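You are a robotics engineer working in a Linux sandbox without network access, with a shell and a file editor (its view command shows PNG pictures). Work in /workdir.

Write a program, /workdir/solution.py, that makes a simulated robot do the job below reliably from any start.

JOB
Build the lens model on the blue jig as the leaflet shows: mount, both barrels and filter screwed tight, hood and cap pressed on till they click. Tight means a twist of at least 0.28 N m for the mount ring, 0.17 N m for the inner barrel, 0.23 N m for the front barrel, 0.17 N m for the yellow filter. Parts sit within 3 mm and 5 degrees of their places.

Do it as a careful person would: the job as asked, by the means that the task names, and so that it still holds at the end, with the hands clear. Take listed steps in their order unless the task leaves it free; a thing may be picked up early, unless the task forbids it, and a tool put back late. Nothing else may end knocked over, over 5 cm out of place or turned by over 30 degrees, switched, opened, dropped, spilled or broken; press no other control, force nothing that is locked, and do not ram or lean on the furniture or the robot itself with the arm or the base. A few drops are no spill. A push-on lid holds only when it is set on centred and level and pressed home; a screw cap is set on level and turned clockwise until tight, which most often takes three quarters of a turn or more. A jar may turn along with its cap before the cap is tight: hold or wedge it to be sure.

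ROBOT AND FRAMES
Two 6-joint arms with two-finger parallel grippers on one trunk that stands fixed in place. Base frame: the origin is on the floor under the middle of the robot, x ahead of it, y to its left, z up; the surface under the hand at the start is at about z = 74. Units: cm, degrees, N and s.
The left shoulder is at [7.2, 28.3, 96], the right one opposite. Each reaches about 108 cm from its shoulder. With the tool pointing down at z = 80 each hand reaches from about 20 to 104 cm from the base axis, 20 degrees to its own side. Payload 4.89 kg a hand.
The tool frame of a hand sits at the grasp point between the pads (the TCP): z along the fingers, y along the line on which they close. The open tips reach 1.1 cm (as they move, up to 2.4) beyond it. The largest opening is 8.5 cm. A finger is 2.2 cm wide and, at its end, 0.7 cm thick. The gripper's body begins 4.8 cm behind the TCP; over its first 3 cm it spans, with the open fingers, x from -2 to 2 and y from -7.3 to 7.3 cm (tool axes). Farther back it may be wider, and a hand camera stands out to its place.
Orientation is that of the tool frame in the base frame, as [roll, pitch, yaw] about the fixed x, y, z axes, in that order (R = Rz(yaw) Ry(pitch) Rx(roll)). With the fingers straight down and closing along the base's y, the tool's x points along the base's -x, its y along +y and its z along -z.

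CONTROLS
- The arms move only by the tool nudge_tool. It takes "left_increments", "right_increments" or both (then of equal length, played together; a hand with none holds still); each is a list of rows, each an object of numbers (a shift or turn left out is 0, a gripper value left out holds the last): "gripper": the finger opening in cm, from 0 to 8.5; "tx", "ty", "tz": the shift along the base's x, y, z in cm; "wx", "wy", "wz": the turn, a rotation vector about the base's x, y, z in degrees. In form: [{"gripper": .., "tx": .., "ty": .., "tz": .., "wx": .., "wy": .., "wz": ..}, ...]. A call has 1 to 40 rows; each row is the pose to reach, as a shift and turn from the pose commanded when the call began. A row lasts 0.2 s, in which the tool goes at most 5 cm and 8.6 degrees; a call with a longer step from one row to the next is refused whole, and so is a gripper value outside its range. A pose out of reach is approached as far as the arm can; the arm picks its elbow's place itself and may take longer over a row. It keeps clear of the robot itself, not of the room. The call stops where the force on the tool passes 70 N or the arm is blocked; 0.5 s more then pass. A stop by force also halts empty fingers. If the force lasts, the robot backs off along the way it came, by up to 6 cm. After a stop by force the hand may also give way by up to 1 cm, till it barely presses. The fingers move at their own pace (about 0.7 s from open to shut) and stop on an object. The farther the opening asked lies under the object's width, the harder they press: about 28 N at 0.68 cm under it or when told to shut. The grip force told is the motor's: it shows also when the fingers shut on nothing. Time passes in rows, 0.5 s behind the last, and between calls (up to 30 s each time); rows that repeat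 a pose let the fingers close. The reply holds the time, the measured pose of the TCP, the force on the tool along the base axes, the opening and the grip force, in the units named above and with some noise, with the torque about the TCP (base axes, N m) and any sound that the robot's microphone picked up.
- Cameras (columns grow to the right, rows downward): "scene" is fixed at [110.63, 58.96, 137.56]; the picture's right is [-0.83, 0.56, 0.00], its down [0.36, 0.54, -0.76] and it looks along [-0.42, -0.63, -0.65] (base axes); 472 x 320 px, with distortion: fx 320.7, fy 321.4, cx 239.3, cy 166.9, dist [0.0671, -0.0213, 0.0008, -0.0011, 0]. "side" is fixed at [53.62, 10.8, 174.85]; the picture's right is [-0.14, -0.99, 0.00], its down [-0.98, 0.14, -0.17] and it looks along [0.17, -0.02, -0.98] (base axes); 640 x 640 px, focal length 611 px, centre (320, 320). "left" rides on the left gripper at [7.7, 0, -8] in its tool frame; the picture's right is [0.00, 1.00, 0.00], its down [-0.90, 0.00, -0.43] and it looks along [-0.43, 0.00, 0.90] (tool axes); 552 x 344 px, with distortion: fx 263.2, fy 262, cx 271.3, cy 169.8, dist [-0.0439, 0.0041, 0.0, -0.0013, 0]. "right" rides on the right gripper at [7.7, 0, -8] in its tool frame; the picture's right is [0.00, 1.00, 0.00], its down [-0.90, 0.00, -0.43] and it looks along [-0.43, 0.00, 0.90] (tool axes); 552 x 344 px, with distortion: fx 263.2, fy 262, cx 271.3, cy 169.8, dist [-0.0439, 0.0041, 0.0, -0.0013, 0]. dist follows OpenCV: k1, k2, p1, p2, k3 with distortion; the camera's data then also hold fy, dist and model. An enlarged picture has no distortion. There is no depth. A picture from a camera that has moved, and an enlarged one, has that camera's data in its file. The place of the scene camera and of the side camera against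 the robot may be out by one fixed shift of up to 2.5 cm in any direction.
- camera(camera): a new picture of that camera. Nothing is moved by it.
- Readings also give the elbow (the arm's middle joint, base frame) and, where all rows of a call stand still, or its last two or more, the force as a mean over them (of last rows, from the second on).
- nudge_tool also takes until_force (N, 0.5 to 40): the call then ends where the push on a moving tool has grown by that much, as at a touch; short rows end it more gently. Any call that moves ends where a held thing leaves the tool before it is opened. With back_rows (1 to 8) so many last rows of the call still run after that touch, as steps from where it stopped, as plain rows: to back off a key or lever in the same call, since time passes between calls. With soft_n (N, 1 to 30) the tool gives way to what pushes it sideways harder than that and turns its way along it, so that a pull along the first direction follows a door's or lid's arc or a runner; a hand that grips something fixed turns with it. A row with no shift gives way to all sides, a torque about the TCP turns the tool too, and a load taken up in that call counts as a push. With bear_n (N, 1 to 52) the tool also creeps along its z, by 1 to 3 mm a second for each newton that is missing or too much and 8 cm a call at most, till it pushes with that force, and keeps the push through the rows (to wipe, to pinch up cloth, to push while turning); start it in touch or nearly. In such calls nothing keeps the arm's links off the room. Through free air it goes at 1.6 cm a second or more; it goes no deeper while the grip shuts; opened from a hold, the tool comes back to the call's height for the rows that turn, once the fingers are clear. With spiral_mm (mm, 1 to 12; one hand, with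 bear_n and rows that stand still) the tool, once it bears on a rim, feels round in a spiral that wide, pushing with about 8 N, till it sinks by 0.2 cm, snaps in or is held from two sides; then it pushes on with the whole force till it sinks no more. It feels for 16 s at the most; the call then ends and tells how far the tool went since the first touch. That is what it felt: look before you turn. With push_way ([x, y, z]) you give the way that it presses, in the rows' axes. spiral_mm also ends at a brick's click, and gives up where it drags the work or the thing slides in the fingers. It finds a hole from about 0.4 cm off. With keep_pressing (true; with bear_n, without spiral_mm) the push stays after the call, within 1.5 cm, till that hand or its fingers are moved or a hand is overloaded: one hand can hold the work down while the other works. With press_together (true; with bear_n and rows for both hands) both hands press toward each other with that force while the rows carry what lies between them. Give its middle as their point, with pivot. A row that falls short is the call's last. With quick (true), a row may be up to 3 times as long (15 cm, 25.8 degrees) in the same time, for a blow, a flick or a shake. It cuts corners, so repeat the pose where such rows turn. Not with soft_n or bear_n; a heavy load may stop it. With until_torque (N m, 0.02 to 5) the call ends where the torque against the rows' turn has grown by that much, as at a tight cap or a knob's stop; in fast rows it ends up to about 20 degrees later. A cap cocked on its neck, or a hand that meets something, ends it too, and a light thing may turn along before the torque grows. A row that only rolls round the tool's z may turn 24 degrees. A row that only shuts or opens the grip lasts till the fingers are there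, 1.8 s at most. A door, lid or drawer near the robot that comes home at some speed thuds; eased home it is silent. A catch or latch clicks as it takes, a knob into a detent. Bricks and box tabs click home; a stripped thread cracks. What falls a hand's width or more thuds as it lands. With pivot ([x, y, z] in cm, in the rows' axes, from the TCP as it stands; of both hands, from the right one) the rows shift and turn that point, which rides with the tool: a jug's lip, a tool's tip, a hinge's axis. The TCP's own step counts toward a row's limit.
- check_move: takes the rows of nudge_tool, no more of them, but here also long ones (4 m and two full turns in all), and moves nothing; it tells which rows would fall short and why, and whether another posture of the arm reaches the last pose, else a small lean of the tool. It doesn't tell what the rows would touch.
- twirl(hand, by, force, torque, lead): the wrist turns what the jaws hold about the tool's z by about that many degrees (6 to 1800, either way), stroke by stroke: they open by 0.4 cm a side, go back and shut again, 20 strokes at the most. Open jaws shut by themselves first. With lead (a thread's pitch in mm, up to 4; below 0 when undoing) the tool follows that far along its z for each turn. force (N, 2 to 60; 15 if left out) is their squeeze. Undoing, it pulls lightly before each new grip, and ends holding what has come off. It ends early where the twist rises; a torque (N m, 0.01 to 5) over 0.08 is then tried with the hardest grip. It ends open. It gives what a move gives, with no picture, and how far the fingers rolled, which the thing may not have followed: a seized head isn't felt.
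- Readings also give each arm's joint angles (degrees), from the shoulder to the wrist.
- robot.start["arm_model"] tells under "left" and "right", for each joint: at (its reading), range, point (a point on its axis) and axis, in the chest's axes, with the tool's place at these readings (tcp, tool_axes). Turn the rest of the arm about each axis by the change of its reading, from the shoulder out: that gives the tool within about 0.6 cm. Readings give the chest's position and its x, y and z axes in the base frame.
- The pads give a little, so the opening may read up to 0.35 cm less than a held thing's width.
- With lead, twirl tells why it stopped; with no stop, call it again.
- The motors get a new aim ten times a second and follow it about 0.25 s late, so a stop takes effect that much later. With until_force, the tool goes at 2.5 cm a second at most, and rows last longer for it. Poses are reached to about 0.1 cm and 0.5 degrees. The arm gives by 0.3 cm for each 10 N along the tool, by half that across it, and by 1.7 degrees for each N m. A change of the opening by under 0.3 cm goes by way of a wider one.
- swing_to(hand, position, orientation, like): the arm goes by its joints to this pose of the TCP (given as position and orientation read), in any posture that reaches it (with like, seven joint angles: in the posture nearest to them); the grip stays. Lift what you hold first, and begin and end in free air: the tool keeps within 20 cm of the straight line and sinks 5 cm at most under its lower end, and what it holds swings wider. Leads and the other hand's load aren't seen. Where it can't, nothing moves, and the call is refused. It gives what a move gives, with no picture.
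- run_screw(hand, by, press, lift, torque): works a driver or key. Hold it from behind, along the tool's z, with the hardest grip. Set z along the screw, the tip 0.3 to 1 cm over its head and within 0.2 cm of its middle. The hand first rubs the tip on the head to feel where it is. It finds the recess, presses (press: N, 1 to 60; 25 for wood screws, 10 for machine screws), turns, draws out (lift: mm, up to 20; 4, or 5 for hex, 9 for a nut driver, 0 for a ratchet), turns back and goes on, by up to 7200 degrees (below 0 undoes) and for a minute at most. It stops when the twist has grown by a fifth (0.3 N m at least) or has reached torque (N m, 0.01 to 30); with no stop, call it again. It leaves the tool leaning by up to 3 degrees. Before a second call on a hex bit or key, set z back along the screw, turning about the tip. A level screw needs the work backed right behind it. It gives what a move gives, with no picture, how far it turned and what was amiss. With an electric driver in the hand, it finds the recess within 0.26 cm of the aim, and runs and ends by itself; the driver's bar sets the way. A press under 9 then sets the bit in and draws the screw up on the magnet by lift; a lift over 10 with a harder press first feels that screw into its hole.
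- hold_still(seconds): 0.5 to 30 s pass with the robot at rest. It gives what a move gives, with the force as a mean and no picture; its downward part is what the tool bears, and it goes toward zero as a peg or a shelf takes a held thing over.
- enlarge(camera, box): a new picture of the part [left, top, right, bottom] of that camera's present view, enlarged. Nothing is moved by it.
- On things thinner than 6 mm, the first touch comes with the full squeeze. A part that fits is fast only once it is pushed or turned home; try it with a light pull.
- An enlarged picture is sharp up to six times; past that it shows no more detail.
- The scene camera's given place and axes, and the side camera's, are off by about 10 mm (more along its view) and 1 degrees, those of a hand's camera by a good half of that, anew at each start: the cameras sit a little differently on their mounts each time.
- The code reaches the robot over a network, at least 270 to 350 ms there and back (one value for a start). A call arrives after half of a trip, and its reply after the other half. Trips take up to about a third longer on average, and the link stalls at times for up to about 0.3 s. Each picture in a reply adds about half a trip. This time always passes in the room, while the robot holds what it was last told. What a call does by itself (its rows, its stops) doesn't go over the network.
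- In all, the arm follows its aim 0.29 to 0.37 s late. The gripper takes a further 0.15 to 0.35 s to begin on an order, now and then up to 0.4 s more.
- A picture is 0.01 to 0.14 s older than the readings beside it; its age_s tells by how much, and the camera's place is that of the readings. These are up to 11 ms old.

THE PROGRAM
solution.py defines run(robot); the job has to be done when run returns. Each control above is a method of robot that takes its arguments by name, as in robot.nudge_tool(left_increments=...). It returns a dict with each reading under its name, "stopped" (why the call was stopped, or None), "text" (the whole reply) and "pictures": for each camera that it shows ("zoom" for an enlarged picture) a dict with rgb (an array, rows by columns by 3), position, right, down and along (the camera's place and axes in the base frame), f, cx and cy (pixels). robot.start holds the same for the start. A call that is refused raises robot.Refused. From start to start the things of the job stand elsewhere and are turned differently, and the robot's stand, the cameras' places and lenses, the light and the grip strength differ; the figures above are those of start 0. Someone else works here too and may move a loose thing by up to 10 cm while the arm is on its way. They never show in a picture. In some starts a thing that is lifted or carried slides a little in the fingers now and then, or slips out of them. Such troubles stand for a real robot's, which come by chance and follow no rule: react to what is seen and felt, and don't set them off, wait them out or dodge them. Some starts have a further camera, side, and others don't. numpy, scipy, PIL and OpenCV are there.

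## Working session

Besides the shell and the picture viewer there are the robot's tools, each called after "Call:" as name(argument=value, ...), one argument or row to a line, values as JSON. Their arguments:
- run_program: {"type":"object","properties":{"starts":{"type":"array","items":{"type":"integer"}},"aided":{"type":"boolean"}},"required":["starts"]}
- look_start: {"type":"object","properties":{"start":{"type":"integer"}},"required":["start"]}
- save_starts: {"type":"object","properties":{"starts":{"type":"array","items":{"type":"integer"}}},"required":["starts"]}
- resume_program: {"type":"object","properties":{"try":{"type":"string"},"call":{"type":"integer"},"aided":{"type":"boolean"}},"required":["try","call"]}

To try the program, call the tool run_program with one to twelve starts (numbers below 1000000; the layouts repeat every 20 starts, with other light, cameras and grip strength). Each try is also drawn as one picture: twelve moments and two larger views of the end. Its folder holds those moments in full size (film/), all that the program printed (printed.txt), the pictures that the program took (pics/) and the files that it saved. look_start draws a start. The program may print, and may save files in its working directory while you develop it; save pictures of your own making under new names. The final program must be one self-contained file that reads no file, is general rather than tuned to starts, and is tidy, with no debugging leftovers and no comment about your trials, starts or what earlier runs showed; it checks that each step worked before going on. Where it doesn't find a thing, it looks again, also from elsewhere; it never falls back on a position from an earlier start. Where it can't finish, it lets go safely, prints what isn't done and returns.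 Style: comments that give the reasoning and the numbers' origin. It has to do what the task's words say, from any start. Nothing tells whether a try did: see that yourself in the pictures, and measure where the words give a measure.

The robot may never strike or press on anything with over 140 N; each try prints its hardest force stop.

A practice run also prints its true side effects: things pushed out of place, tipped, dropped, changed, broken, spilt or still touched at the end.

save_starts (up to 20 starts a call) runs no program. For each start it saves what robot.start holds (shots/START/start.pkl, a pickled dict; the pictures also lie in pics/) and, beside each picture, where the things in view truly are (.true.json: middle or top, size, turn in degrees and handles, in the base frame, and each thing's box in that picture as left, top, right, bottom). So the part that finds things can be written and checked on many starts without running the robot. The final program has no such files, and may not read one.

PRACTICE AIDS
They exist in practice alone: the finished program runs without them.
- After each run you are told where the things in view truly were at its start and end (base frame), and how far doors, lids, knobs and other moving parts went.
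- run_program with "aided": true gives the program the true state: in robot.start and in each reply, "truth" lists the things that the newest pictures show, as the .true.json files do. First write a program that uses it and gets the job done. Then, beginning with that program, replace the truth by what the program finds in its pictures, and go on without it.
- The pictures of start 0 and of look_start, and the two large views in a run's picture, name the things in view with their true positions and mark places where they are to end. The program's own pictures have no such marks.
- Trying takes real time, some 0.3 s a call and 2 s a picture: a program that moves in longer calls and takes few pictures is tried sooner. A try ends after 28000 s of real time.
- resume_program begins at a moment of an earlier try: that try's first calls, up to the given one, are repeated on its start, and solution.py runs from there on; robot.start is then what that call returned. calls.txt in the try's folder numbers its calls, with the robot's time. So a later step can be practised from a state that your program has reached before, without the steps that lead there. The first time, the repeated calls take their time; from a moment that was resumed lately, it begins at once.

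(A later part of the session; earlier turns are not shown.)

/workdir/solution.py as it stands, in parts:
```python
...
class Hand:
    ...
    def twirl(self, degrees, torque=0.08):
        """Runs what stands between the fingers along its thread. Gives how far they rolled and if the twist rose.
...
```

```bash
cd /workdir; for s in 26 40 19; do echo == $s; grep -E 'RAMP' runs/025_start$s/log.txt | cut -c1-520; done
```

```text
== 26
[ 254.4   244] RAMP before mount ring mount:-132/75.4
[ 277.8   265] RAMP curve True 68:-0.01 64:0.24 60:0.27 58:0.25 54:0.27 51:0.31 49:0.37 47:0.32 45:0.19 41:0.61
[ 277.8   266] RAMP after mount:-149/75.4
[ 472.4   443] RAMP before inner barrel small:-120/76.5 mount:-149/75.4 inner:85/76.9
[ 490.8   467] RAMP curve True 10:0.00 5:0.18 1:0.18 -4:0.27 -7:0.30 -9:0.30 -12:0.29 -14:0.49
[ 490.8   468] RAMP after small:-120/76.5 mount:-149/75.4 inner:65/76.9
[ 839.7   763] RAMP before front barrel small:-120/76.5 scale:102/76.9 ribbe:-120/77.9 apert:-141/79.7 iris :118/80.7 large:158/81.9 mount:-149/75.4 inner:65/76.9 front:177/80.7
[ 921.6   915] RAMP curve True 29:0.02 24:0.05 19:0.07 14:0.08 9:0.08 4:0.05 -1:0.10 -6:0.11 -11:0.11 -16:0.15 -21:0.16 -26:0.16 -31:0.17 -36:0.18 -40:0.15 -46:0.25 -49:0.21 -53:0.27 -56:0.30 -59:0.25 -62:0.27 -65:0.28 -68:0.30 -70:0.26 -73:0.28 -76:0.35 -78:0.32 -80:0.35 -82:0.39 -84:0.34 -86:0.37 -88:0.40 -90:0.37 -92:0.42 -94:0.43
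[ 921.6   917] RAMP after small:-120/76.5 scale:102/76.9 ribbe:-120/77.9 apert:-141/79.7 iris :99/80.7 large:99/81.9 mount:-149/75.4 inner:65/76.9 front:54/80.7
[ 954.9   969] RAMP more 7:0.39 3:0.32 -2:0.18 -5:0.41 -9:0.45 -13:0.49 -17:0.49 -21:0.51 [1.8, 1.0, -0.9] small:-120/76.5 scale:102/76.9 ribbe:-121/77.9 apert:-141/79.7 iris :93/80.7 large:87/81.9 mount:-149/75.4 inner:65/76.9 front:37/80.7
[ 974.6  1010] RAMP more -25:0.53 -29:0.51 -33:0.49 -37:0.37 -42:0.20 -45:0.36 -49:0.60 -53:0.59 [0.3, 3.9, 0.9] small:-120/76.5 scale:102/76.9 ribbe:-121/77.9 apert:-142/79.7 iris :90/80.7 large:80/81.9 mount:-149/75.4 inner:65/77.0 front:29/80.7
[ 993.5  1048] RAMP more -57:0.54 -61:0.52 -65:0.48 -69:0.24 -74:0.14 -77:0.55 -81:0.55 -85:0.57 [4.2, 2.6, 0.8] small:-120/76.5 scale:102/76.9 ribbe:-121/77.9 apert:-142/79.7 iris :87/80.7 large:74/81.9 mount:-149/75.4 inner:65/76.9 front:21/80.7
[1022.9  1095] RAMP more 7:0.64 3:0.59 -1:0.56 -5:0.52 -10:0.39 -14:0.23 -17:0.36 -21:0.66 [0.9, 0.0, 1.2] small:-120/76.5 scale:102/76.9 ribbe:-121/77.9 apert:-142/79.7 iris :84/80.7 large:68/81.9 mount:-149/75.4 inner:65/77.0 front:14/80.7
[1041.8  1138] RAMP more -25:0.66 -29:0.58 -33:0.59 -38:0.34 -42:0.19 -45:0.53 -49:0.66 -53:0.63 [3.2, 2.8, 0.3] small:-120/76.5 scale:102/76.9 ribbe:-121/77.9 apert:-142/79.7 iris :81/80.7 large:63/81.9 mount:-149/75.4 inner:65/77.0 front:7/80.7
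[1060.6  1176] RAMP more -57:0.60 -61:0.47 -65:0.36 -70:0.15 -73:0.57 -77:0.72 -81:0.65 -85:0.58 [4.1, 2.0, -0.5] small:-120/76.5 scale:102/76.9 ribbe:-121/77.9 apert:-142/79.7 iris :79/80.7 large:59/81.9 mount:-149/75.4 inner:65/77.0 front:2/80.7
[1089.9  1231] RAMP more 7:0.62 3:0.59 -1:0.45 -6:0.17 -9:0.47 -13:0.69 -17:0.72 -21:0.57 [0.1, 0.5, -0.3] small:-120/76.5 scale:101/76.9 ribbe:-121/77.9 apert:-143/79.7 iris :77/80.7 large:56/81.9 mount:-149/75.4 inner:65/77.0 front:-2/80.7
[1108.7  1276] RAMP more -25:0.44 -29:0.32 -34:0.15 -37:0.70 -41:0.71 -45:0.63 -49:0.49 -53:0.44 [2.9, 3.4, -0.9] small:-120/76.5 scale:101/76.9 ribbe:-121/77.9 apert:-143/79.7 iris :76/80.7 large:53/81.9 mount:-149/75.4 inner:65/77.0 front:-5/80.7
[1127.6  1320] RAMP more -58:0.15 -61:0.57 -65:0.69 -69:0.56 -73:0.57 -78:0.39 -82:0.17 -85:0.52 [4.4, 0.5, -0.3] small:-120/76.5 scale:101/76.9 ribbe:-122/77.9 apert:-143/79.7 iris :75/80.7 large:51/81.9 mount:-149/75.4 inner:65/77.0 front:-7/80.7
== 40
[ 181.8   177] RAMP before mount ring mount:24/75.4
[ 196.3   192] RAMP curve True 2:0.01 -2:0.24 -6:0.26 -9:0.28 -12:0.27 -14:0.65
[ 196.3   193] RAMP after mount:9/75.4
[ 358.9   367] RAMP before inner barrel small:-130/76.5 mount:9/75.4 inner:-42/76.9
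[ 387.6   401] RAMP curve True 2:-0.02 -3:0.17 -7:0.24 -11:0.28 -13:0.28 -16:0.31 -19:0.30 -21:0.42 -23:0.39 -25:0.32 -27:0.12 -31:0.70
[ 387.6   402] RAMP after small:-130/76.5 mount:9/75.4 inner:-64/76.9
[ 677.5   658] RAMP before front barrel small:-130/76.5 scale:117/76.9 ribbe:-31/77.9 apert:56/79.7 iris :109/80.7 large:43/81.9 mount:9/75.4 inner:-64/76.9 front:141/80.7
[ 759.9   828] RAMP curve True 44:-0.07 39:0.01 34:0.03 29:0.04 24:0.07 19:0.11 14:0.13 9:0.09 4:0.15 -1:0.13 -6:0.14 -11:0.15 -16:0.17 -20:0.16 -26:0.22 -30:0.20 -34:0.18 -39:0.21 -43:0.22 -47:0.25 -50:0.26 -53:0.27 -56:0.29 -59:0.27 -62:0.32 -64:0.29 -67:0.33 -68:0.30 -71:0.35 -73:0.32 -75:0.39 -77:0.38 -79:0.37 -81:0.38 -83:0.44
[ 759.9   829] RAMP after small:-130/76.5 scale:117/76.9 ribbe:-32/77.9 apert:55/79.7 iris :90/80.7 large:-16/81.9 mount:9/75.4 inner:-64/76.9 front:18/80.7
[ 788.3   875] RAMP more 41:0.43 37:0.39 33:0.37 28:0.24 25:0.47 21:0.46 16:0.51 13:0.50 [-4.5, 1.3, 1.3] small:-130/76.5 scale:117/76.9 ribbe:-32/77.9 apert:55/79.7 iris :85/80.7 large:-28/81.9 mount:9/75.4 inner:-64/76.9 front:3/80.7
[ 807.4   915] RAMP more 9:0.50 5:0.60 1:0.55 -3:0.61 -7:0.57 -11:0.63 -15:0.60 -19:0.56 [0.6, 3.6, -0.3] small:-130/76.5 scale:116/76.9 ribbe:-32/77.9 apert:55/79.7 iris :77/80.7 large:-44/81.9 mount:9/75.4 inner:-64/77.0 front:-21/80.7
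[ 826.5   958] RAMP more -24:0.49 -28:0.22 -31:0.40 -35:0.69 -39:0.62 -43:0.65 -47:0.61 -51:0.61 [0.7, -0.8, 0.2] small:-130/76.5 scale:116/76.9 ribbe:-32/77.9 apert:55/79.7 iris :74/80.7 large:-50/81.9 mount:9/75.4 inner:-64/77.0 front:-29/80.7
[ 855.6  1010] RAMP more 41:0.59 37:0.54 33:0.42 28:0.19 25:0.61 21:0.66 17:0.69 13:0.65 [-0.6, 3.3, -0.3] small:-130/76.5 scale:116/76.9 ribbe:-32/77.9 apert:54/79.7 iris :71/80.7 large:-56/81.9 mount:9/75.4 inner:-64/77.0 front:-36/80.7
[ 874.8  1048] RAMP more 9:0.56 5:0.53 0:0.25 -3:0.69 -7:0.78 -11:0.69 -15:0.68 -19:0.62 [0.3, 4.4, -0.7] small:-130/76.5 scale:116/76.9 ribbe:-33/77.9 apert:54/79.7 iris :68/80.7 large:-61/81.9 mount:9/75.4 inner:-64/77.0 front:-43/80.7
[ 894.8  1089] RAMP more -23:0.57 -28:0.22 -31:0.57 -35:0.70 -39:0.68 -43:0.71 -47:0.57 -51:0.39 [-0.9, -0.3, -0.1] small:-130/76.5 scale:116/76.9 ribbe:-33/77.9 apert:54/79.7 iris :66/80.7 large:-64/81.9 mount:9/75.4 inner:-64/77.0 front:-47/80.7
[ 924.2  1142] RAMP more 41:0.51 36:0.21 33:0.36 29:0.82 26:0.72 21:0.74 17:0.56 13:0.44 [-1.7, 2.9, 0.8] small:-130/76.5 scale:116/76.9 ribbe:-33/77.9 apert:54/79.7 iris :65/80.7 large:-67/81.9 mount:9/75.4 inner:-64/77.0 front:-50/80.7
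[ 943.5  1181] RAMP more 8:0.18 5:0.70 2:0.78 -3:0.79 -7:0.63 -11:0.46 -16:0.27 -19:0.53 [1.5, 1.8, 0.5] small:-130/76.5 scale:116/76.9 ribbe:-33/77.9 apert:54/79.7 iris :64/80.7 large:-69/81.9 mount:9/75.4 inner:-64/77.0 front:-53/80.7
[ 960.3  1222] RAMP more -23:0.77 -27:0.73 -31:0.66 -35:0.48 -39:0.37 -43:0.31 -47:0.84 [0.0, 3.1, 0.5] small:-130/76.5 scale:116/76.9 ribbe:-33/77.9 apert:53/79.7 iris :62/80.7 large:-72/81.9 mount:9/75.4 inner:-64/77.0 front:-57/80.7
== 19
[ 244.2   243] RAMP before mount ring mount:-24/75.4
[ 258.9   259] RAMP curve True 56:0.00 52:0.27 48:0.25 45:0.25 42:0.27 40:0.62
[ 258.9   261] RAMP after mount:-38/75.4
[ 402.6   404] RAMP before inner barrel small:-79/76.5 mount:-34/75.4 inner:-167/76.9
[ 428.8   435] RAMP curve True 2:-0.03 -2:0.30 -4:0.24 -8:0.32 -10:0.35 -12:0.33 -14:0.33 -16:0.25 -20:0.25 -23:0.12 -27:0.43
[ 428.8   436] RAMP after small:-83/76.5 mount:-38/75.4 inner:-173/76.9
[ 879.9   803] RAMP before front barrel small:-83/76.5 scale:34/76.9 ribbe:-144/77.9 apert:-37/79.7 iris :-74/80.7 large:127/81.9 mount:-38/75.4 inner:-173/76.9 front:23/80.7
[1011.5  1064] RAMP curve False 86:-0.02 82:0.10 77:0.06 72:0.04 67:0.04 62:0.05 57:0.11 52:0.09 47:0.13 42:0.15 37:0.14 32:0.13 27:0.13 22:0.18 17:0.20 13:0.18 8:0.24 4:0.23 1:0.20 -4:0.19 -9:0.22 -12:0.23 -16:0.26 -19:0.27 -22:0.28 -25:0.31 -27:0.30 -30:0.31 -32:0.37 -34:0.36 -36:0.36 -38:0.33 -40:0.27 -43:0.33 -45:0.34 -47:0.32 -49:0.34 -51:0.34 -53:0.31 -55:0.15 -60:0.25 -64:0.35 -65:0.35 -67:0.38 -69:0.36 -72:0.35 -73:0.32 -75:0.37 -77:0.33 -80:0.34 -81:0.24 -85:0.12 -90:0.38 -92:0.39 -94:0.38
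[1011.5  1065] RAMP after small:-83/76.5 scale:33/76.9 ribbe:-145/77.9 apert:-39/79.7 iris :-95/80.7 large:65/81.9 mount:-38/75.4 inner:-173/76.9 front:-102/80.7
[1041.5  1117] RAMP more 41:0.38 37:0.35 32:0.37 28:0.29 24:0.27 20:0.14 16:0.44 12:0.45 [1.3, -3.2, -0.7] small:-83/76.5 scale:33/76.9 ribbe:-145/77.9 apert:-39/79.7 iris :-97/80.7 large:61/81.9 mount:-38/75.4 inner:-173/76.9 front:-107/80.7
[1060.8  1162] RAMP more 9:0.41 4:0.35 0:0.26 -4:0.21 -7:0.41 -12:0.45 -16:0.36 -19:0.35 [-0.2, -3.5, -0.1] small:-83/76.5 scale:33/76.9 ribbe:-145/77.9 apert:-39/79.7 iris :-99/80.7 large:58/81.9 mount:-38/75.4 inner:-173/76.9 front:-110/80.7
[1080.2  1204] RAMP more -24:0.33 -28:0.15 -31:0.42 -36:0.43 -39:0.39 -43:0.34 -48:0.27 -52:0.15 [-3.8, -4.8, 0.8] small:-83/76.5 scale:33/76.9 ribbe:-145/77.9 apert:-39/79.7 iris :-100/80.7 large:57/81.9 mount:-38/75.4 inner:-173/76.9 front:-112/80.7
[1112.0  1261] RAMP more 41:0.29 36:0.11 33:0.42 29:0.45 25:0.40 21:0.32 16:0.29 12:0.15 [0.3, -0.9, 1.7] small:-83/76.5 scale:33/76.9 ribbe:-145/77.9 apert:-39/79.7 iris :-101/80.7 large:55/81.9 mount:-38/75.4 inner:-173/77.0 front:-114/80.7
[1131.5  1304] RAMP more 9:0.46 5:0.42 0:0.36 -3:0.34 -8:0.27 -12:0.12 -15:0.45 -19:0.45 [0.8, -2.8, 0.4] small:-83/76.5 scale:33/76.9 ribbe:-146/77.9 apert:-39/79.7 iris :-102/80.7 large:53/81.9 mount:-38/75.4 inner:-173/76.9 front:-117/80.7
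[1150.9  1352] RAMP more -23:0.40 -27:0.33 -32:0.31 -36:0.14 -39:0.43 -43:0.49 -47:0.38 -51:0.35 [-1.8, -2.4, 0.7] small:-83/76.5 scale:33/76.9 ribbe:-146/77.9 apert:-39/79.7 iris :-103/80.7 large:51/81.9 mount:-38/75.4 inner:-173/76.9 front:-119/80.7
[1178.6  1410] RAMP more 40:0.35 36:0.28 32:0.13 28:0.14 25:0.43 21:0.44 16:0.32 12:0.30 [-0.8, 0.0, -0.5] small:-83/76.5 scale:33/76.9 ribbe:-146/77.9 apert:-40/79.7 iris :-104/80.7 large:50/81.9 mount:-38/75.4 inner:-173/77.0 front:-120/80.7
[1198.2  1456] RAMP more 8:0.11 4:0.35 1:0.37 -4:0.43 -8:0.33 -12:0.29 -16:0.12 -20:0.25 [2.1, 0.3, 1.6] small:-83/76.5 scale:33/76.9 ribbe:-146/77.9 apert:-40/79.7 iris :-104/80.7 large:49/81.9 mount:-38/75.4 inner:-173/76.9 front:-121/80.7
[1217.7  1498] RAMP more -23:0.44 -28:0.38 -32:0.34 -36:0.32 -40:0.17 -44:0.36 -47:0.46 -51:0.39 [-0.7, -4.1, -0.3] small:-83/76.5 scale:33/76.9 ribbe:-146/77.9 apert:-40/79.7 iris :-105/80.7 large:47/81.9 mount:-38/75.4 inner:-173/76.9 front:-123/80.7
```

```bash
cd /workdir && grep -E 'RAMP|twirl|!!' runs/025_start12/log.txt | cut -c1-420 | head -80
```

```text
[ 143.5   156]    twirl 1440 True [82.99, 0.01, 78.09] [-179.7, 0.1, -147.8] ['fingers rolled: 61.0', 'strokes: 3', 'stopped: the twist at the wrist rose to the torque asked for']
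[ 161.5   159] RAMP before mount ring mount:-138/75.4
[ 179.3   180] RAMP curve True 32:-0.02 28:0.19 23:0.27 20:0.25 17:0.28 14:0.29 12:0.46
[ 179.3   181] RAMP after mount:-156/75.4
[ 281.5   349]    twirl 1440 False [83.01, -0.01, 81.73] [-179.9, 0.4, 53.0] ['fingers rolled: 900.0', 'strokes: 6']
[ 351.2   383]    twirl 1440 True [83.01, -0.06, 81.84] [179.9, 0.0, 129.0] ['fingers rolled: 129.0', 'strokes: 3', 'stopped: the twist at the wrist rose to the torque asked for']
[ 383.1   387] RAMP before inner barrel small:85/76.5 mount:-152/75.4 inner:33/76.9
[ 512.5   525] RAMP curve False 40:0.00 36:0.28 33:0.33 31:0.40 29:0.29 26:0.29 24:0.18 19:0.12 14:0.19 9:0.34 7:0.27 4:0.24 0:0.24 -3:0.15 -8:0.08 -13:0.31 -15:0.34 -17:0.25 -21:0.23 -24:0.19 -30:0.02 -34:0.27 -37:0.36 -39:0.26 -42:0.19 -47:0.16 -52:0.07 -57:0.31 -59:0.32 -61:0.28 -64:0.19 -69:0.17 -74:0.03 -78:0.37 -80:0.35 -82:0.31 -85:0.27 -88:0.25 -91:0.17 -96:0.06 -101:0.40 -103:0.38 -105:0.31 -107:0.25 -111:0.
[ 512.5   526] RAMP after small:80/76.5 mount:-156/75.4 inner:24/76.9
[ 519.3   543]    twirl 1440 True [83.02, 0.02, 81.79] [-179.8, 0.0, -129.5] ['fingers rolled: 0.0', 'strokes: 2', 'stopped: the twist at the wrist rose to the torque asked for']
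[ 545.3   545] RAMP before inner barrel small:81/76.5 mount:-156/75.4 inner:24/76.9
[ 664.9   668] RAMP curve False 51:0.00 46:0.22 42:0.14 37:0.06 32:0.33 30:0.26 27:0.27 23:0.21 19:0.16 14:0.03 9:0.27 6:0.28 4:0.26 0:0.21 -4:0.18 -9:0.17 -14:0.21 -18:0.23 -22:0.14 -27:0.14 -32:0.19 -36:0.31 -38:0.27 -41:0.26 -45:0.18 -50:0.09 -55:0.19 -59:0.33 -61:0.27 -64:0.20 -69:0.14 -73:0.06 -78:0.39 -80:0.35 -82:0.35 -84:0.29 -87:0.26 -90:0.18 -95:0.07 -100:0.27 -103:0.32 -105:0.30 -107:0.28 -110:0.19 -115:0.
[ 664.9   668] RAMP after small:80/76.5 mount:-156/75.4 inner:24/76.9
[ 673.5   685]    twirl 1440 True [82.98, -0.05, 81.85] [-179.8, -0.1, -129.8] ['fingers rolled: 0.0', 'strokes: 2', 'stopped: the twist at the wrist rose to the torque asked for']
[ 697.8   686] RAMP before inner barrel small:81/76.5 mount:-156/75.4 inner:24/76.9
[ 826.6   813] RAMP curve False 50:0.00 46:0.18 41:0.11 36:0.20 32:0.35 30:0.30 27:0.29 24:0.22 20:0.11 15:0.08 11:0.32 9:0.31 6:0.28 3:0.19 -1:0.18 -6:0.06 -11:0.41 -13:0.30 -16:0.30 -18:0.28 -21:0.18 -26:0.14 -31:0.03 -35:0.37 -37:0.36 -39:0.29 -42:0.22 -46:0.15 -51:0.02 -56:0.39 -58:0.38 -60:0.30 -62:0.31 -65:0.23 -68:0.17 -74:0.05 -78:0.41 -80:0.35 -82:0.38 -84:0.28 -87:0.22 -91:0.22 -95:0.05 -100:0.36 -102:0.36 
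[ 826.6   814] RAMP after small:80/76.5 mount:-156/75.4 inner:24/76.9
[ 831.4   829]    twirl 1440 True [83.04, 0.05, 81.91] [-179.9, 0.0, -130.0] ['fingers rolled: 0.0', 'strokes: 2', 'stopped: the twist at the wrist rose to the torque asked for']
[ 858.3   832] RAMP before inner barrel small:81/76.5 mount:-156/75.4 inner:24/76.9
[ 983.5   955] RAMP curve False 50:0.01 45:0.19 41:0.12 36:0.22 32:0.32 30:0.29 27:0.30 25:0.23 21:0.17 16:0.05 11:0.32 9:0.35 7:0.29 4:0.21 -0:0.15 -5:0.07 -10:0.30 -12:0.32 -14:0.34 -16:0.28 -19:0.23 -23:0.23 -27:0.18 -31:0.16 -36:0.29 -39:0.28 -42:0.24 -46:0.18 -51:0.03 -55:0.29 -58:0.33 -60:0.31 -62:0.27 -65:0.23 -69:0.12 -74:0.05 -79:0.39 -81:0.33 -83:0.27 -86:0.27 -89:0.21 -93:0.11 -98:0.06 -103:0.29 -105:0.28 
[ 983.5   956] RAMP after small:80/76.5 mount:-156/75.4 inner:24/76.9
[ 987.6   958]   !! screw the inner barrel does not screw home
[1142.6  1079]    twirl 1440 True [82.93, 0.03, 81.85] [-179.9, -0.3, -64.4] ['fingers rolled: 0.0', 'strokes: 2', 'stopped: the twist at the wrist rose to the torque asked for']
[1158.6  1081] RAMP before inner barrel small:81/76.5 mount:-156/75.4 inner:24/76.9
[1284.2  1216] RAMP curve False 116:-0.01 111:0.17 106:0.07 101:0.31 99:0.31 97:0.33 95:0.26 92:0.21 87:0.14 82:0.01 77:0.36 75:0.36 73:0.30 71:0.24 67:0.20 63:0.05 58:0.27 55:0.31 53:0.33 51:0.22 47:0.25 43:0.16 38:0.05 33:0.31 31:0.32 29:0.26 26:0.19 21:0.18 16:0.07 12:0.39 10:0.38 7:0.31 5:0.23 1:0.20 -3:0.14 -8:0.06 -13:0.33 -15:0.34 -17:0.27 -20:0.21 -24:0.14 -30:0.05 -34:0.34 -36:0.36 -38:0.27 -41:0.26 -44:0.21
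[1284.2  1217] RAMP after small:80/76.5 mount:-156/75.4 inner:24/76.9
[1289.8  1231]    twirl 1440 True [82.97, 0.04, 81.85] [-180.0, 0.1, 114.9] ['fingers rolled: 0.0', 'strokes: 2', 'stopped: the twist at the wrist rose to the torque asked for']
[1307.6  1234] RAMP before inner barrel small:81/76.5 mount:-156/75.4 inner:24/76.9
[1426.6  1370] RAMP curve False -0:0.02 -4:0.15 -9:0.21 -13:0.35 -15:0.27 -19:0.24 -22:0.19 -27:0.13 -32:0.18 -36:0.34 -39:0.28 -41:0.25 -45:0.19 -50:0.11 -54:0.22 -58:0.29 -61:0.27 -64:0.28 -67:0.25 -71:0.14 -75:0.06 -80:0.26 -84:0.26 -87:0.22 -91:0.17 -96:0.04 -100:0.36 -102:0.34 -104:0.31 -107:0.32 -109:0.28 -112:0.21 -116:0.16 -121:0.05 -126:0.26 -129:0.27 -132:0.27 -135:0.17 -140:0.07 -145:0.33 -147:0.36 -149:0.
[1426.6  1371] RAMP after small:80/76.5 mount:-156/75.4 inner:24/76.9
[1432.3  1394]    twirl 1440 True [83.08, -0.0, 81.87] [179.9, 0.0, -169.5] ['fingers rolled: 0.0', 'strokes: 2', 'stopped: the twist at the wrist rose to the torque asked for']
[1461.6  1398] RAMP before inner barrel small:81/76.5 mount:-156/75.4 inner:24/76.9
[1588.1  1537] RAMP curve False 10:0.04 6:0.25 3:0.23 -1:0.19 -6:0.03 -11:0.36 -12:0.35 -15:0.33 -17:0.24 -20:0.23 -24:0.19 -29:0.01 -33:0.39 -36:0.33 -38:0.30 -40:0.28 -43:0.20 -47:0.13 -53:0.02 -57:0.30 -60:0.37 -62:0.27 -65:0.23 -68:0.18 -74:0.05 -78:0.40 -80:0.37 -82:0.36 -84:0.26 -88:0.19 -92:0.16 -98:0.10 -102:0.40 -104:0.37 -106:0.27 -109:0.25 -113:0.20 -117:0.07 -122:0.25 -125:0.40 -127:0.37 -129:0.26 -133:0.
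[1588.1  1538] RAMP after small:80/76.5 mount:-156/75.4 inner:24/76.9
[1595.7  1553]    twirl 1440 True [83.0, -0.02, 81.87] [179.8, 0.4, -169.5] ['fingers rolled: 0.0', 'strokes: 2', 'stopped: the twist at the wrist rose to the torque asked for']
[1623.0  1556] RAMP before inner barrel small:81/76.5 mount:-156/75.4 inner:24/76.9
[1751.0  1681] RAMP curve False 11:0.05 6:0.26 3:0.22 -1:0.15 -6:0.07 -11:0.36 -13:0.32 -15:0.34 -17:0.27 -20:0.23 -24:0.15 -29:0.05 -34:0.36 -36:0.33 -38:0.35 -40:0.24 -43:0.17 -49:0.13 -54:0.09 -58:0.36 -60:0.30 -63:0.26 -66:0.21 -70:0.12 -76:0.07 -80:0.33 -82:0.34 -84:0.29 -87:0.22 -91:0.17 -96:0.00 -101:0.37 -103:0.33 -104:0.31 -107:0.30 -109:0.26 -113:0.03 -118:0.02 -123:0.31 -125:0.37 -127:0.32 -129:0.32 -131:0
[1751.0  1682] RAMP after small:80/76.5 mount:-156/75.4 inner:24/76.9
[1757.6  1699]    twirl 1440 True [83.07, -0.0, 81.84] [179.8, -0.2, -169.3] ['fingers rolled: 0.0', 'strokes: 2', 'stopped: the twist at the wrist rose to the torque asked for']
[1783.0  1700] RAMP before inner barrel small:81/76.5 mount:-156/75.4 inner:24/76.9
[1909.2  1804] RAMP curve False 11:0.03 6:0.27 3:0.25 0:0.15 -6:-0.01 -10:0.30 -12:0.39 -14:0.31 -17:0.29 -19:0.21 -24:0.19 -28:0.04 -33:0.34 -35:0.29 -38:0.30 -40:0.24 -44:0.21 -48:0.17 -53:0.04 -58:0.33 -60:0.28 -63:0.25 -66:0.24 -70:0.18 -75:0.06 -79:0.37 -81:0.26 -85:0.29 -87:0.20 -92:0.11 -97:0.11 -101:0.30 -104:0.28 -107:0.28 -110:0.18 -115:0.17 -120:0.04 -124:0.32 -126:0.37 -128:0.29 -131:0.20 -136:0.18 -141:0
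[1909.2  1805] RAMP after small:80/76.5 mount:-156/75.4 inner:24/76.9
[1913.3  1807]   !! screw the inner barrel does not screw home
[2062.0  1909]    twirl 1440 True [82.96, 0.04, 81.83] [179.9, -0.1, -65.4] ['fingers rolled: 0.0', 'strokes: 2', 'stopped: the twist at the wrist rose to the torque asked for']
[2077.7  1911] RAMP before inner barrel small:82/76.5 mount:-154/75.4 inner:26/76.9
[2193.9  2016] RAMP curve False 115:0.00 110:0.13 105:0.19 100:0.34 99:0.36 97:0.30 94:0.24 91:0.19 86:0.11 81:0.17 76:0.36 74:0.31 72:0.23 68:0.24 64:0.15 59:0.07 55:0.30 52:0.30 50:0.25 46:0.17 41:0.10 36:0.16 31:0.35 29:0.27 26:0.27 23:0.23 19:0.17 14:0.11 9:0.30 7:0.30 4:0.21 -0:0.21 -4:0.17 -9:0.16 -14:0.32 -16:0.29 -18:0.26 -22:0.20 -26:0.15 -31:0.17 -36:0.30 -39:0.28 -41:0.27 -44:0.17 -50:0.14 -54:0.23 -58:0.3
[2193.9  2017] RAMP after small:80/76.5 mount:-156/75.4 inner:24/76.9
[2200.6  2038]    twirl 1440 True [82.95, 0.07, 81.77] [179.9, -0.1, 114.7] ['fingers rolled: 0.0', 'strokes: 2', 'stopped: the twist at the wrist rose to the torque asked for']
[2219.5  2044] RAMP before inner barrel small:81/76.5 mount:-156/75.4 inner:25/76.9
[2338.5  2348] RAMP curve False 0:0.00 -5:0.03 -9:0.14 -14:0.30 -17:0.26 -20:0.22 -24:0.16 -29:0.12 -34:0.28 -37:0.29 -40:0.23 -43:0.20 -48:0.16 -53:0.03 -58:0.27 -61:0.28 -63:0.26 -67:0.22 -71:0.15 -76:0.12 -80:0.34 -82:0.34 -85:0.23 -88:0.20 -93:0.21 -97:0.06 -102:0.35 -104:0.33 -106:0.32 -108:0.29 -110:0.17 -116:0.13 -121:0.10 -125:0.36 -127:0.33 -129:0.29 -132:0.22 -136:0.19 -141:0.10 -145:0.31 -148:0.37 -150:0.2
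[2338.5  2350] RAMP after small:80/76.5 mount:-156/75.4 inner:24/76.9
[2346.5  2391]    twirl 1440 True [83.0, -0.01, 81.82] [-179.9, 0.2, -169.1] ['fingers rolled: 0.0', 'strokes: 2', 'stopped: the twist at the wrist rose to the torque asked for']
[2371.6  2395] RAMP before inner barrel small:81/76.5 mount:-156/75.4 inner:24/76.9
[2401.0  2421] RAMP curve True 11:0.02 6:0.29 4:0.23 -0:0.21 -4:0.07 -9:0.15 -14:0.29 -17:0.28 -20:0.22 -24:0.16 -29:0.05 -33:0.46
[2401.0  2422] RAMP after small:80/76.5 mount:-156/75.4 inner:24/76.9
[2510.2  2492]   !! pick the iris unit is not where it was
[2681.7  2694]    twirl 1440 False [82.99, 0.0, 84.58] [179.6, 1.0, 47.1] ['fingers rolled: 1030.0', 'strokes: 7']
[2756.8  2719]    twirl 1440 True [83.05, 0.0, 84.72] [179.9, -0.2, -157.4] ['fingers rolled: 16.0', 'strokes: 2', 'stopped: the twist at the wrist rose to the torque asked for']
[2785.4  2721] RAMP before front barrel small:81/76.5 scale:-135/76.9 ribbe:-5/77.9 apert:-39/79.7 iris :5/80.7 large:-19/81.9 mount:-156/75.4 inner:24/76.9 front:-87/80.7
[2904.2  2983] RAMP curve False 40:0.01 35:0.05 30:0.05 25:0.04 20:0.09 15:0.07 10:0.05 5:0.08 0:0.10 -5:0.11 -10:0.14 -15:0.15 -20:0.16 -25:0.20 -29:0.17 -34:0.19 -39:0.19 -43:0.19 -48:0.16 -53:0.23 -57:0.21 -61:0.26 -64:0.28 -67:0.27 -70:0.24 -74:0.33 -75:0.30 -78:0.25 -82:0.26 -85:0.21 -89:0.06 -94:0.30 -96:0.30 -98:0.33 -100:0.29 -103:0.27 -106:0.30 -108:0.31 -111:0.25 -114:0.18 -119:0.07 -124:0.34 -126:0.35 -128
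[2904.2  2984] RAMP after small:81/76.5 scale:-135/76.9 ribbe:-6/77.9 apert:-40/79.7 iris :-11/80.7 large:-70/81.9 mount:-156/75.4 inner:24/76.9 front:157/80.7
[2937.0  3032] RAMP more 36:0.09 32:0.30 29:0.33 24:0.35 20:0.28 16:0.25 12:0.11 8:0.31 [0.3, -3.4, 1.4] small:80/76.5 scale:-135/76.9 ribbe:-6/77.9 apert:-40/79.7 iris :-12/80.7 large:-72/81.9 mount:-156/75.4 inner:24/76.9 front:154/80.7
[2956.0  3068] RAMP more 4:0.33 1:0.27 -4:0.28 -8:0.25 -12:0.08 -16:0.25 -19:0.34 -24:0.30 [-2.8, -4.0, -0.2] small:80/76.5 scale:-135/76.9 ribbe:-6/77.9 apert:-40/79.7 iris :-13/80.7 large:-75/81.9 mount:-156/75.4 inner:24/76.9 front:151/80.7
[2975.0  3106] RAMP more -28:0.32 -32:0.25 -36:0.06 -40:0.20 -44:0.33 -48:0.34 -52:0.26 -56:0.21 [-2.6, -4.2, 0.1] small:80/76.5 scale:-135/76.9 ribbe:-6/77.9 apert:-40/79.7 iris :-14/80.7 large:-76/81.9 mount:-156/75.4 inner:24/76.9 front:150/80.7
[3006.7  3144] RAMP more 37:0.25 32:0.20 28:0.10 25:0.34 21:0.36 17:0.36 12:0.28 9:0.16 [-1.0, 3.0, 0.5] small:80/76.5 scale:-135/76.9 ribbe:-6/77.9 apert:-40/79.7 iris :-15/80.7 large:-78/81.9 mount:-156/75.4 inner:24/76.9 front:148/80.7
[3025.7  3173] RAMP more 4:0.12 1:0.36 -3:0.36 -8:0.32 -12:0.21 -16:0.22 -20:0.11 -23:0.40 [-0.5, -2.3, 0.5] small:80/76.5 scale:-135/76.9 ribbe:-6/77.9 apert:-41/79.7 iris :-16/80.7 large:-80/81.9 mount:-156/75.4 inner:24/76.9 front:146/80.7
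[3044.8  3205] RAMP more -27:0.34 -32:0.30 -35:0.31 -40:0.21 -44:0.06 -47:0.35 -51:0.41 -55:0.30 [-0.3, 0.2, 1.0] small:80/76.5 scale:-136/76.9 ribbe:-6/77.9 apert:-41/79.7 iris :-17/80.7 large:-82/81.9 mount:-156/75.4 inner:24/76.9 front:143/80.7
[3075.4  3243] RAMP more 36:0.36 32:0.31 28:0.26 24:0.10 20:0.10 16:0.36 12:0.37 8:0.30 [0.6, -0.3, 2.2] small:80/76.5 scale:-136/76.9 ribbe:-7/77.9 apert:-41/79.7 iris :-18/80.7 large:-83/81.9 mount:-156/75.4 inner:24/76.9 front:142/80.7
[3094.4  3271] RAMP more 4:0.18 -0:0.13 -4:0.22 -7:0.37 -12:0.31 -16:0.29 -20:0.16 -24:0.09 [0.0, 2.0, 0.0] small:80/76.5 scale:-136/76.9 ribbe:-7/77.9 apert:-41/79.7 iris :-19/80.7 large:-84/81.9 mount:-156/75.4 inner:24/76.9 front:141/80.7
[3113.5  3302] RAMP more -28:0.27 -32:0.37 -35:0.36 -40:0.32 -44:0.21 -48:0.11 -52:0.24 -56:0.40 [2.1, 4.9, -0.6] small:80/76.5 scale:-136/76.9 ribbe:-7/77.9 apert:-41/79.7 iris :-20/80.7 large:-86/81.9 mount:-156/75.4 inner:24/76.9 front:139/80.7
```

```bash
cd /workdir && grep -n twirl runs/025_start26/calls.txt | cut -c1-200; grep -n twirl runs/024_start26/calls.txt | cut -c1-200; head -3 runs/025_start26/calls.txt | cut -c1-200; awk '/===== front barrel/,/RAMP before/' runs/025_start26/log.txt | cut -c1-260 | tail -12; cat start0/pics/000_scene.json | head -30; ls shots | head -30; python3 - <<'E'
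import json,glob
f=sorted(glob.glob('/workdir/shots/0/**/*.true.json',recursive=True))
print(f)
d=json.load(open(f[0]))
print(json.dumps(d)[:1500])
E
```

```text
96:96 251.4 s twirl
158:158 435.2 s twirl
162:162 466.6 s twirl
309:309 836.9 s twirl
63:63 165.3 s twirl
165:165 446.9 s twirl
168:168 474.6 s twirl
288:288 782.9 s twirl
291:291 812.1 s twirl
322:322 936.3 s twirl
1 2.8 s nudge_tool
2 5.1 s nudge_tool
3 5.4 s camera
[ 738.7   649]    picture 79 look_at_hold
[ 738.7   649]    fit front barrel (0, 1) [85.51  0.48 73.98] change [-0.05 -0.07 -0.  ] [0. 0.] support 0.65 ('true', [85.6, 0.5, 75.7], [74.0, 77.5], 0)
[ 745.6   655]    picture 80 look_at_hold
[ 745.6   655]    fit front barrel (0, 1) [82.99 14.96 84.98] change [ 0.05 -0.01  0.  ] [0. 0.] support 0.64 ('true', [83.1, 15.0, 86.8], [85.0, 88.5], 0)
[ 747.4   656]    settled [-0.03 -0.04 -0.03 -0.21  0.07  0.  ]
[ 751.7   660]    play left {'until_force': 8.0, 'soft_n': 1} grip None pose [ 82.89  15.09  84.81  -0.14  -0.   135.1 ] off [-0.01 -0.01  0.34] F [-1.1, -0.4, 5.3] w 4.97 41.4  
[ 755.7   665]    picture 81 set_on
[ 755.7   665]    fit front barrel (0, 1) [82.89 14.95 80.93] change [ 0.   -0.04  0.  ] [0. 0.] support 0.63 ('true', [83.0, 15.0, 82.7], [80.9, 84.4], 0)
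[ 759.5   666]    settled [ 0.03 -0.01 -0.07  0.35 -0.07 -0.  ]
[ 759.5   760]    twirl 1440 True [83.0, 14.98, 84.4] [179.4, 0.5, -151.2] ['fingers rolled: 1063.0', 'strokes: 8', 'stopped: the twist at the wrist rose to the torque asked for']
[ 839.7   762]    settled [ 0.01 -0.04 -0.02  0.18 -0.13 -0.  ]
[ 839.7   763] RAMP before front barrel small:-120/76.5 scale:102/76.9 ribbe:-120/77.9 apert:-141/79.7 iris :118/80.7 large:158/81.9 mount:-149/75.4 inner:65/76.9 front:177/80.7
{"position": [110.63, 58.96, 137.56], "right": [-0.831, 0.5563, 0.0], "down": [0.3604, 0.5383, -0.7618], "along": [-0.4238, -0.633, -0.6478], "f": 320.7, "cx": 239.3, "cy": 166.9, "fy": 321.4, "dist": [0.0671, -0.0213, 0.0008, -0.0011, 0], "model": "radial", "age_s": 0.017}0
1
10
11
12
13
14
15
16
17
18
19
2
3
4
5
6
7
8
9
['/workdir/shots/0/pics/000_left.true.json', '/workdir/shots/0/pics/000_right.true.json', '/workdir/shots/0/pics/000_scene.true.json', '/workdir/shots/0/pics/000_side.true.json']
{"time_s": 0.0, "things": [{"name": "small lens cell", "centre": [87.2, -22.6, 75.1], "size": [3.2, 3.2, 2.1], "yaw": -130.0, "tilt": 0, "foot_top_z": [74.0, 76.1]}, {"name": "scale ring", "centre": [90.6, 9.2, 74.5], "size": [5.2, 5.2, 1.0], "yaw": 117.0, "tilt": 0, "foot_top_z": [74.0, 75.0]}, {"name": "ribbed focus ring", "centre": [74.8, 19.0, 74.9], "size": [5.5, 5.5, 1.8], "yaw": -31.0, "tilt": 0, "foot_top_z": [74.0, 75.8], "box": [143, 153, 186, 194]}, {"name": "aperture ring", "centre": [79.4, -17.3, 74.5], "size": [5.3, 5.3, 1.0], "yaw": 56.0, "tilt": 0, "foot_top_z": [74.0, 75.0]}, {"name": "iris unit", "centre": [72.8, -4.1, 74.8], "size": [3.4, 3.4, 1.6], "yaw": 110.0, "tilt": 0, "foot_top_z": [74.0, 75.6], "box": [-11, 150, 20, 174]}, {"name": "large lens cell", "centre": [66.3, -7.3, 74.8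], "size": [3.8, 3.8, 1.6], "yaw": 44.0, "tilt": 0, "foot_top_z": [74.0, 75.6]}, {"name": "mount ring", "centre": [84.7, 37.7, 74.9], "size": [5.4, 5.4, 1.9], "yaw": 101.0, "tilt": 0, "foot_top_z": [74.0, 75.9], "box": [277, 214, 313, 245]}, {"name": "inner barrel", "centre": [92.6, 19.8, 76.2], "size": [4.0, 4.0, 4.4], "yaw": -64.0, "tilt": 0, "foot_top_z": [74.0, 78.4], "box": [170, 254, 202, 291]}, {"name": "front barrel", "centre": [90.6, -7.0, 75.7], "size": [5.0, 5.0, 3.5], "yaw": 125.0, "tilt": 0, "foot_top_z": [74.0, 77.5], "box": [7, 240, 53, 278]}, {"name": "yellow filter", "centre": [57.0, -8.0, 74.6], "size": [5.0, 5.0, 1.2], "yaw": -86.0, "tilt": 0, "foot_top_z": [
```

```bash
cd /workdir && cat > work/exp11.py <<'E'
import numpy as np, pickle
def run(robot):
    name = 'left'
    log = open('log.txt', 'w', buffering=1)
    pic = robot.camera(camera='scene')['pictures']['scene']
    d = np.array([83.0, 15.0, 81.0]) - pic['position']
    u = pic['cx'] + pic['f'] * (d @ pic['right']) / (d @ pic['along']); v = pic['cy'] + pic['f'] * (d @ pic['down']) / (d @ pic['along'])
    box = [int(u - 12), int(v - 8), int(u + 12), int(v + 8)]
    print({k: pic[k] for k in pic if k != 'rgb'}, box, file=log)
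    def show(tag):
        r = robot.enlarge(camera='scene', box=box)
        z = r['pictures']['zoom']
        if tag == 'start': print({k: z[k] for k in z if k != 'rgb'}, z['rgb'].shape, file=log)
        print(tag, ' | '.join(f"{t['name'][:5]} {t['yaw']:.0f} {t['centre'][2]} {t['foot_top_z'][0]} {t.get('box')}" for t in r['truth'] if t['name'][:5] in ('front', 'inner', 'large', 'apert', 'mount')), file=log)
    show('start')
    for k in range(12):
        r = robot.twirl(hand=name, by=120, force=12, torque=0.08, lead=0.75)
        show(f"rolled {r.get('fingers rolled')} {bool(r['stopped'])}")
        if r['stopped']: break
    yaw = r[name + '_orientation'][2]
    j7 = r[name + '_joint angles'][-1]
    print('joints', r[name + '_joint angles'], file=log)
    for rnd in range(3):
        # wind back, grip, turn on
        j7 = r[name + '_joint angles'][-1]
        back = 60 if rnd or True else 0
        r = robot.nudge_tool(**{name + '_increments': [dict(gripper=6.4)] * 2})
        r = robot.nudge_tool(**{name + '_increments': [dict(wz=back * i / 10) for i in range(1, 11)]})
        r = robot.nudge_tool(**{name + '_increments': [dict(gripper=0)] * 2})
        out = []
        for k in range(6):
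            r = robot.nudge_tool(**{name + '_increments': [dict(wz=-10 * min(i / 6, 1)) for i in range(1, 11)]})
            out.append(r[name + '_torque'][2])
            if k % 2: show(f'turn {out}'); out = []
E
cp work/exp11.py solution.py
```

```text
(no output)
```

Call:
resume_program(
  try="025_start26",
  call=308,
  aided=true,
)

```text
start 26: the program ran to its end; ended at 995 s after 56 calls; force stops 0; side effects: lens nose is still touched; picture: runs/026_start26/film.png
truly, at the start (base frame, cm): small lens cell middle [82.1, -10.2, 75.1], turned -119.0 degrees; scale ring middle [66.7, 19.7, 74.5], turned 97.0 degrees; ribbed focus ring middle [81.6, 32.7, 74.9], turned -120.0 degrees; aperture ring middle [71.0, 6.4, 74.5], turned -140.0 degrees; iris unit middle [90.9, 33.6, 74.8], turned 105.0 degrees; large lens cell middle [78.7, 25.0, 74.8], turned 158.0 degrees; mount ring middle [65.6, 38.0, 74.9], turned -55.0 degrees; inner barrel middle [94.8, 46.3, 76.2], turned 65.0 degrees; front barrel middle [93.1, 10.8, 75.7], turned 162.0 degrees; yellow filter middle [67.8, -10.0, 74.6], turned 107.0 degrees; lens hood middle [77.4, 46.2, 75.4], turned 177.0 degrees; hood cap middle [95.8, -4.1, 74.7], turned 39.0 degrees
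truly, at the end (base frame, cm): small lens cell middle [83.0, 15.0, 77.6], turned -120.0 degrees; scale ring middle [83.0, 15.0, 77.4], turned 102.0 degrees; ribbed focus ring middle [83.0, 14.9, 78.8], turned -120.0 degrees; aperture ring middle [83.0, 15.0, 80.2], turned -141.0 degrees; iris unit middle [83.0, 15.0, 81.5], turned 101.0 degrees; large lens cell middle [83.0, 15.0, 82.7], turned 105.0 degrees; mount ring middle [83.0, 15.0, 76.4], turned -149.0 degrees; inner barrel middle [83.0, 15.0, 79.2], turned 65.0 degrees; front barrel middle [83.0, 15.0, 82.5], turned 35.0 degrees; yellow filter middle [67.8, -10.0, 74.6], turned 107.0 degrees; lens hood middle [77.4, 46.2, 75.4], turned 177.0 degrees; hood cap middle [95.8, -4.1, 74.7], turned 39.0 degrees; leaflet middle [113.3, 13.8, 87.3], turned -88.0 degrees
```

Call:
resume_program(
  try="024_start26",
  call=287,
  aided=true,
)

```text
start 26: the program ran to its end; ended at 1026 s after 56 calls; force stops 0; side effects: lens nose is still touched; picture: runs/027_start26/film.png
truly, at the start (base frame, cm): small lens cell middle [82.1, -10.2, 75.1], turned -119.0 degrees; scale ring middle [66.7, 19.7, 74.5], turned 97.0 degrees; ribbed focus ring middle [81.6, 32.7, 74.9], turned -120.0 degrees; aperture ring middle [71.0, 6.4, 74.5], turned -140.0 degrees; iris unit middle [90.9, 33.6, 74.8], turned 105.0 degrees; large lens cell middle [78.7, 25.0, 74.8], turned 158.0 degrees; mount ring middle [65.6, 38.0, 74.9], turned -55.0 degrees; inner barrel middle [94.8, 46.3, 76.2], turned 65.0 degrees; front barrel middle [93.1, 10.8, 75.7], turned 162.0 degrees; yellow filter middle [67.8, -10.0, 74.6], turned 107.0 degrees; lens hood middle [77.4, 46.2, 75.4], turned 177.0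 degrees; hood cap middle [95.8, -4.1, 74.7], turned 39.0 degrees
truly, at the end (base frame, cm): small lens cell middle [83.0, 15.0, 77.6], turned -119.0 degrees; scale ring middle [66.7, 19.7, 74.5], turned 97.0 degrees; ribbed focus ring middle [81.6, 32.7, 74.9], turned -120.0 degrees; aperture ring middle [71.0, 6.4, 74.5], turned -140.0 degrees; iris unit middle [83.0, 15.0, 81.5], turned 104.0 degrees; large lens cell middle [83.0, 15.0, 82.7], turned 64.0 degrees; mount ring middle [83.0, 15.0, 76.4], turned -145.0 degrees; inner barrel middle [83.0, 15.0, 79.1], turned 49.0 degrees; front barrel middle [83.0, 15.0, 82.5], turned 162.0 degrees; yellow filter middle [67.8, -10.0, 74.6], turned 107.0 degrees; lens hood middle [77.4, 46.2, 75.4], turned 177.0 degrees; hood cap middle [95.8, -4.1, 74.7], turned 39.0 degrees; leaflet middle [113.3, 13.8, 87.3], turned -88.0 degrees
```

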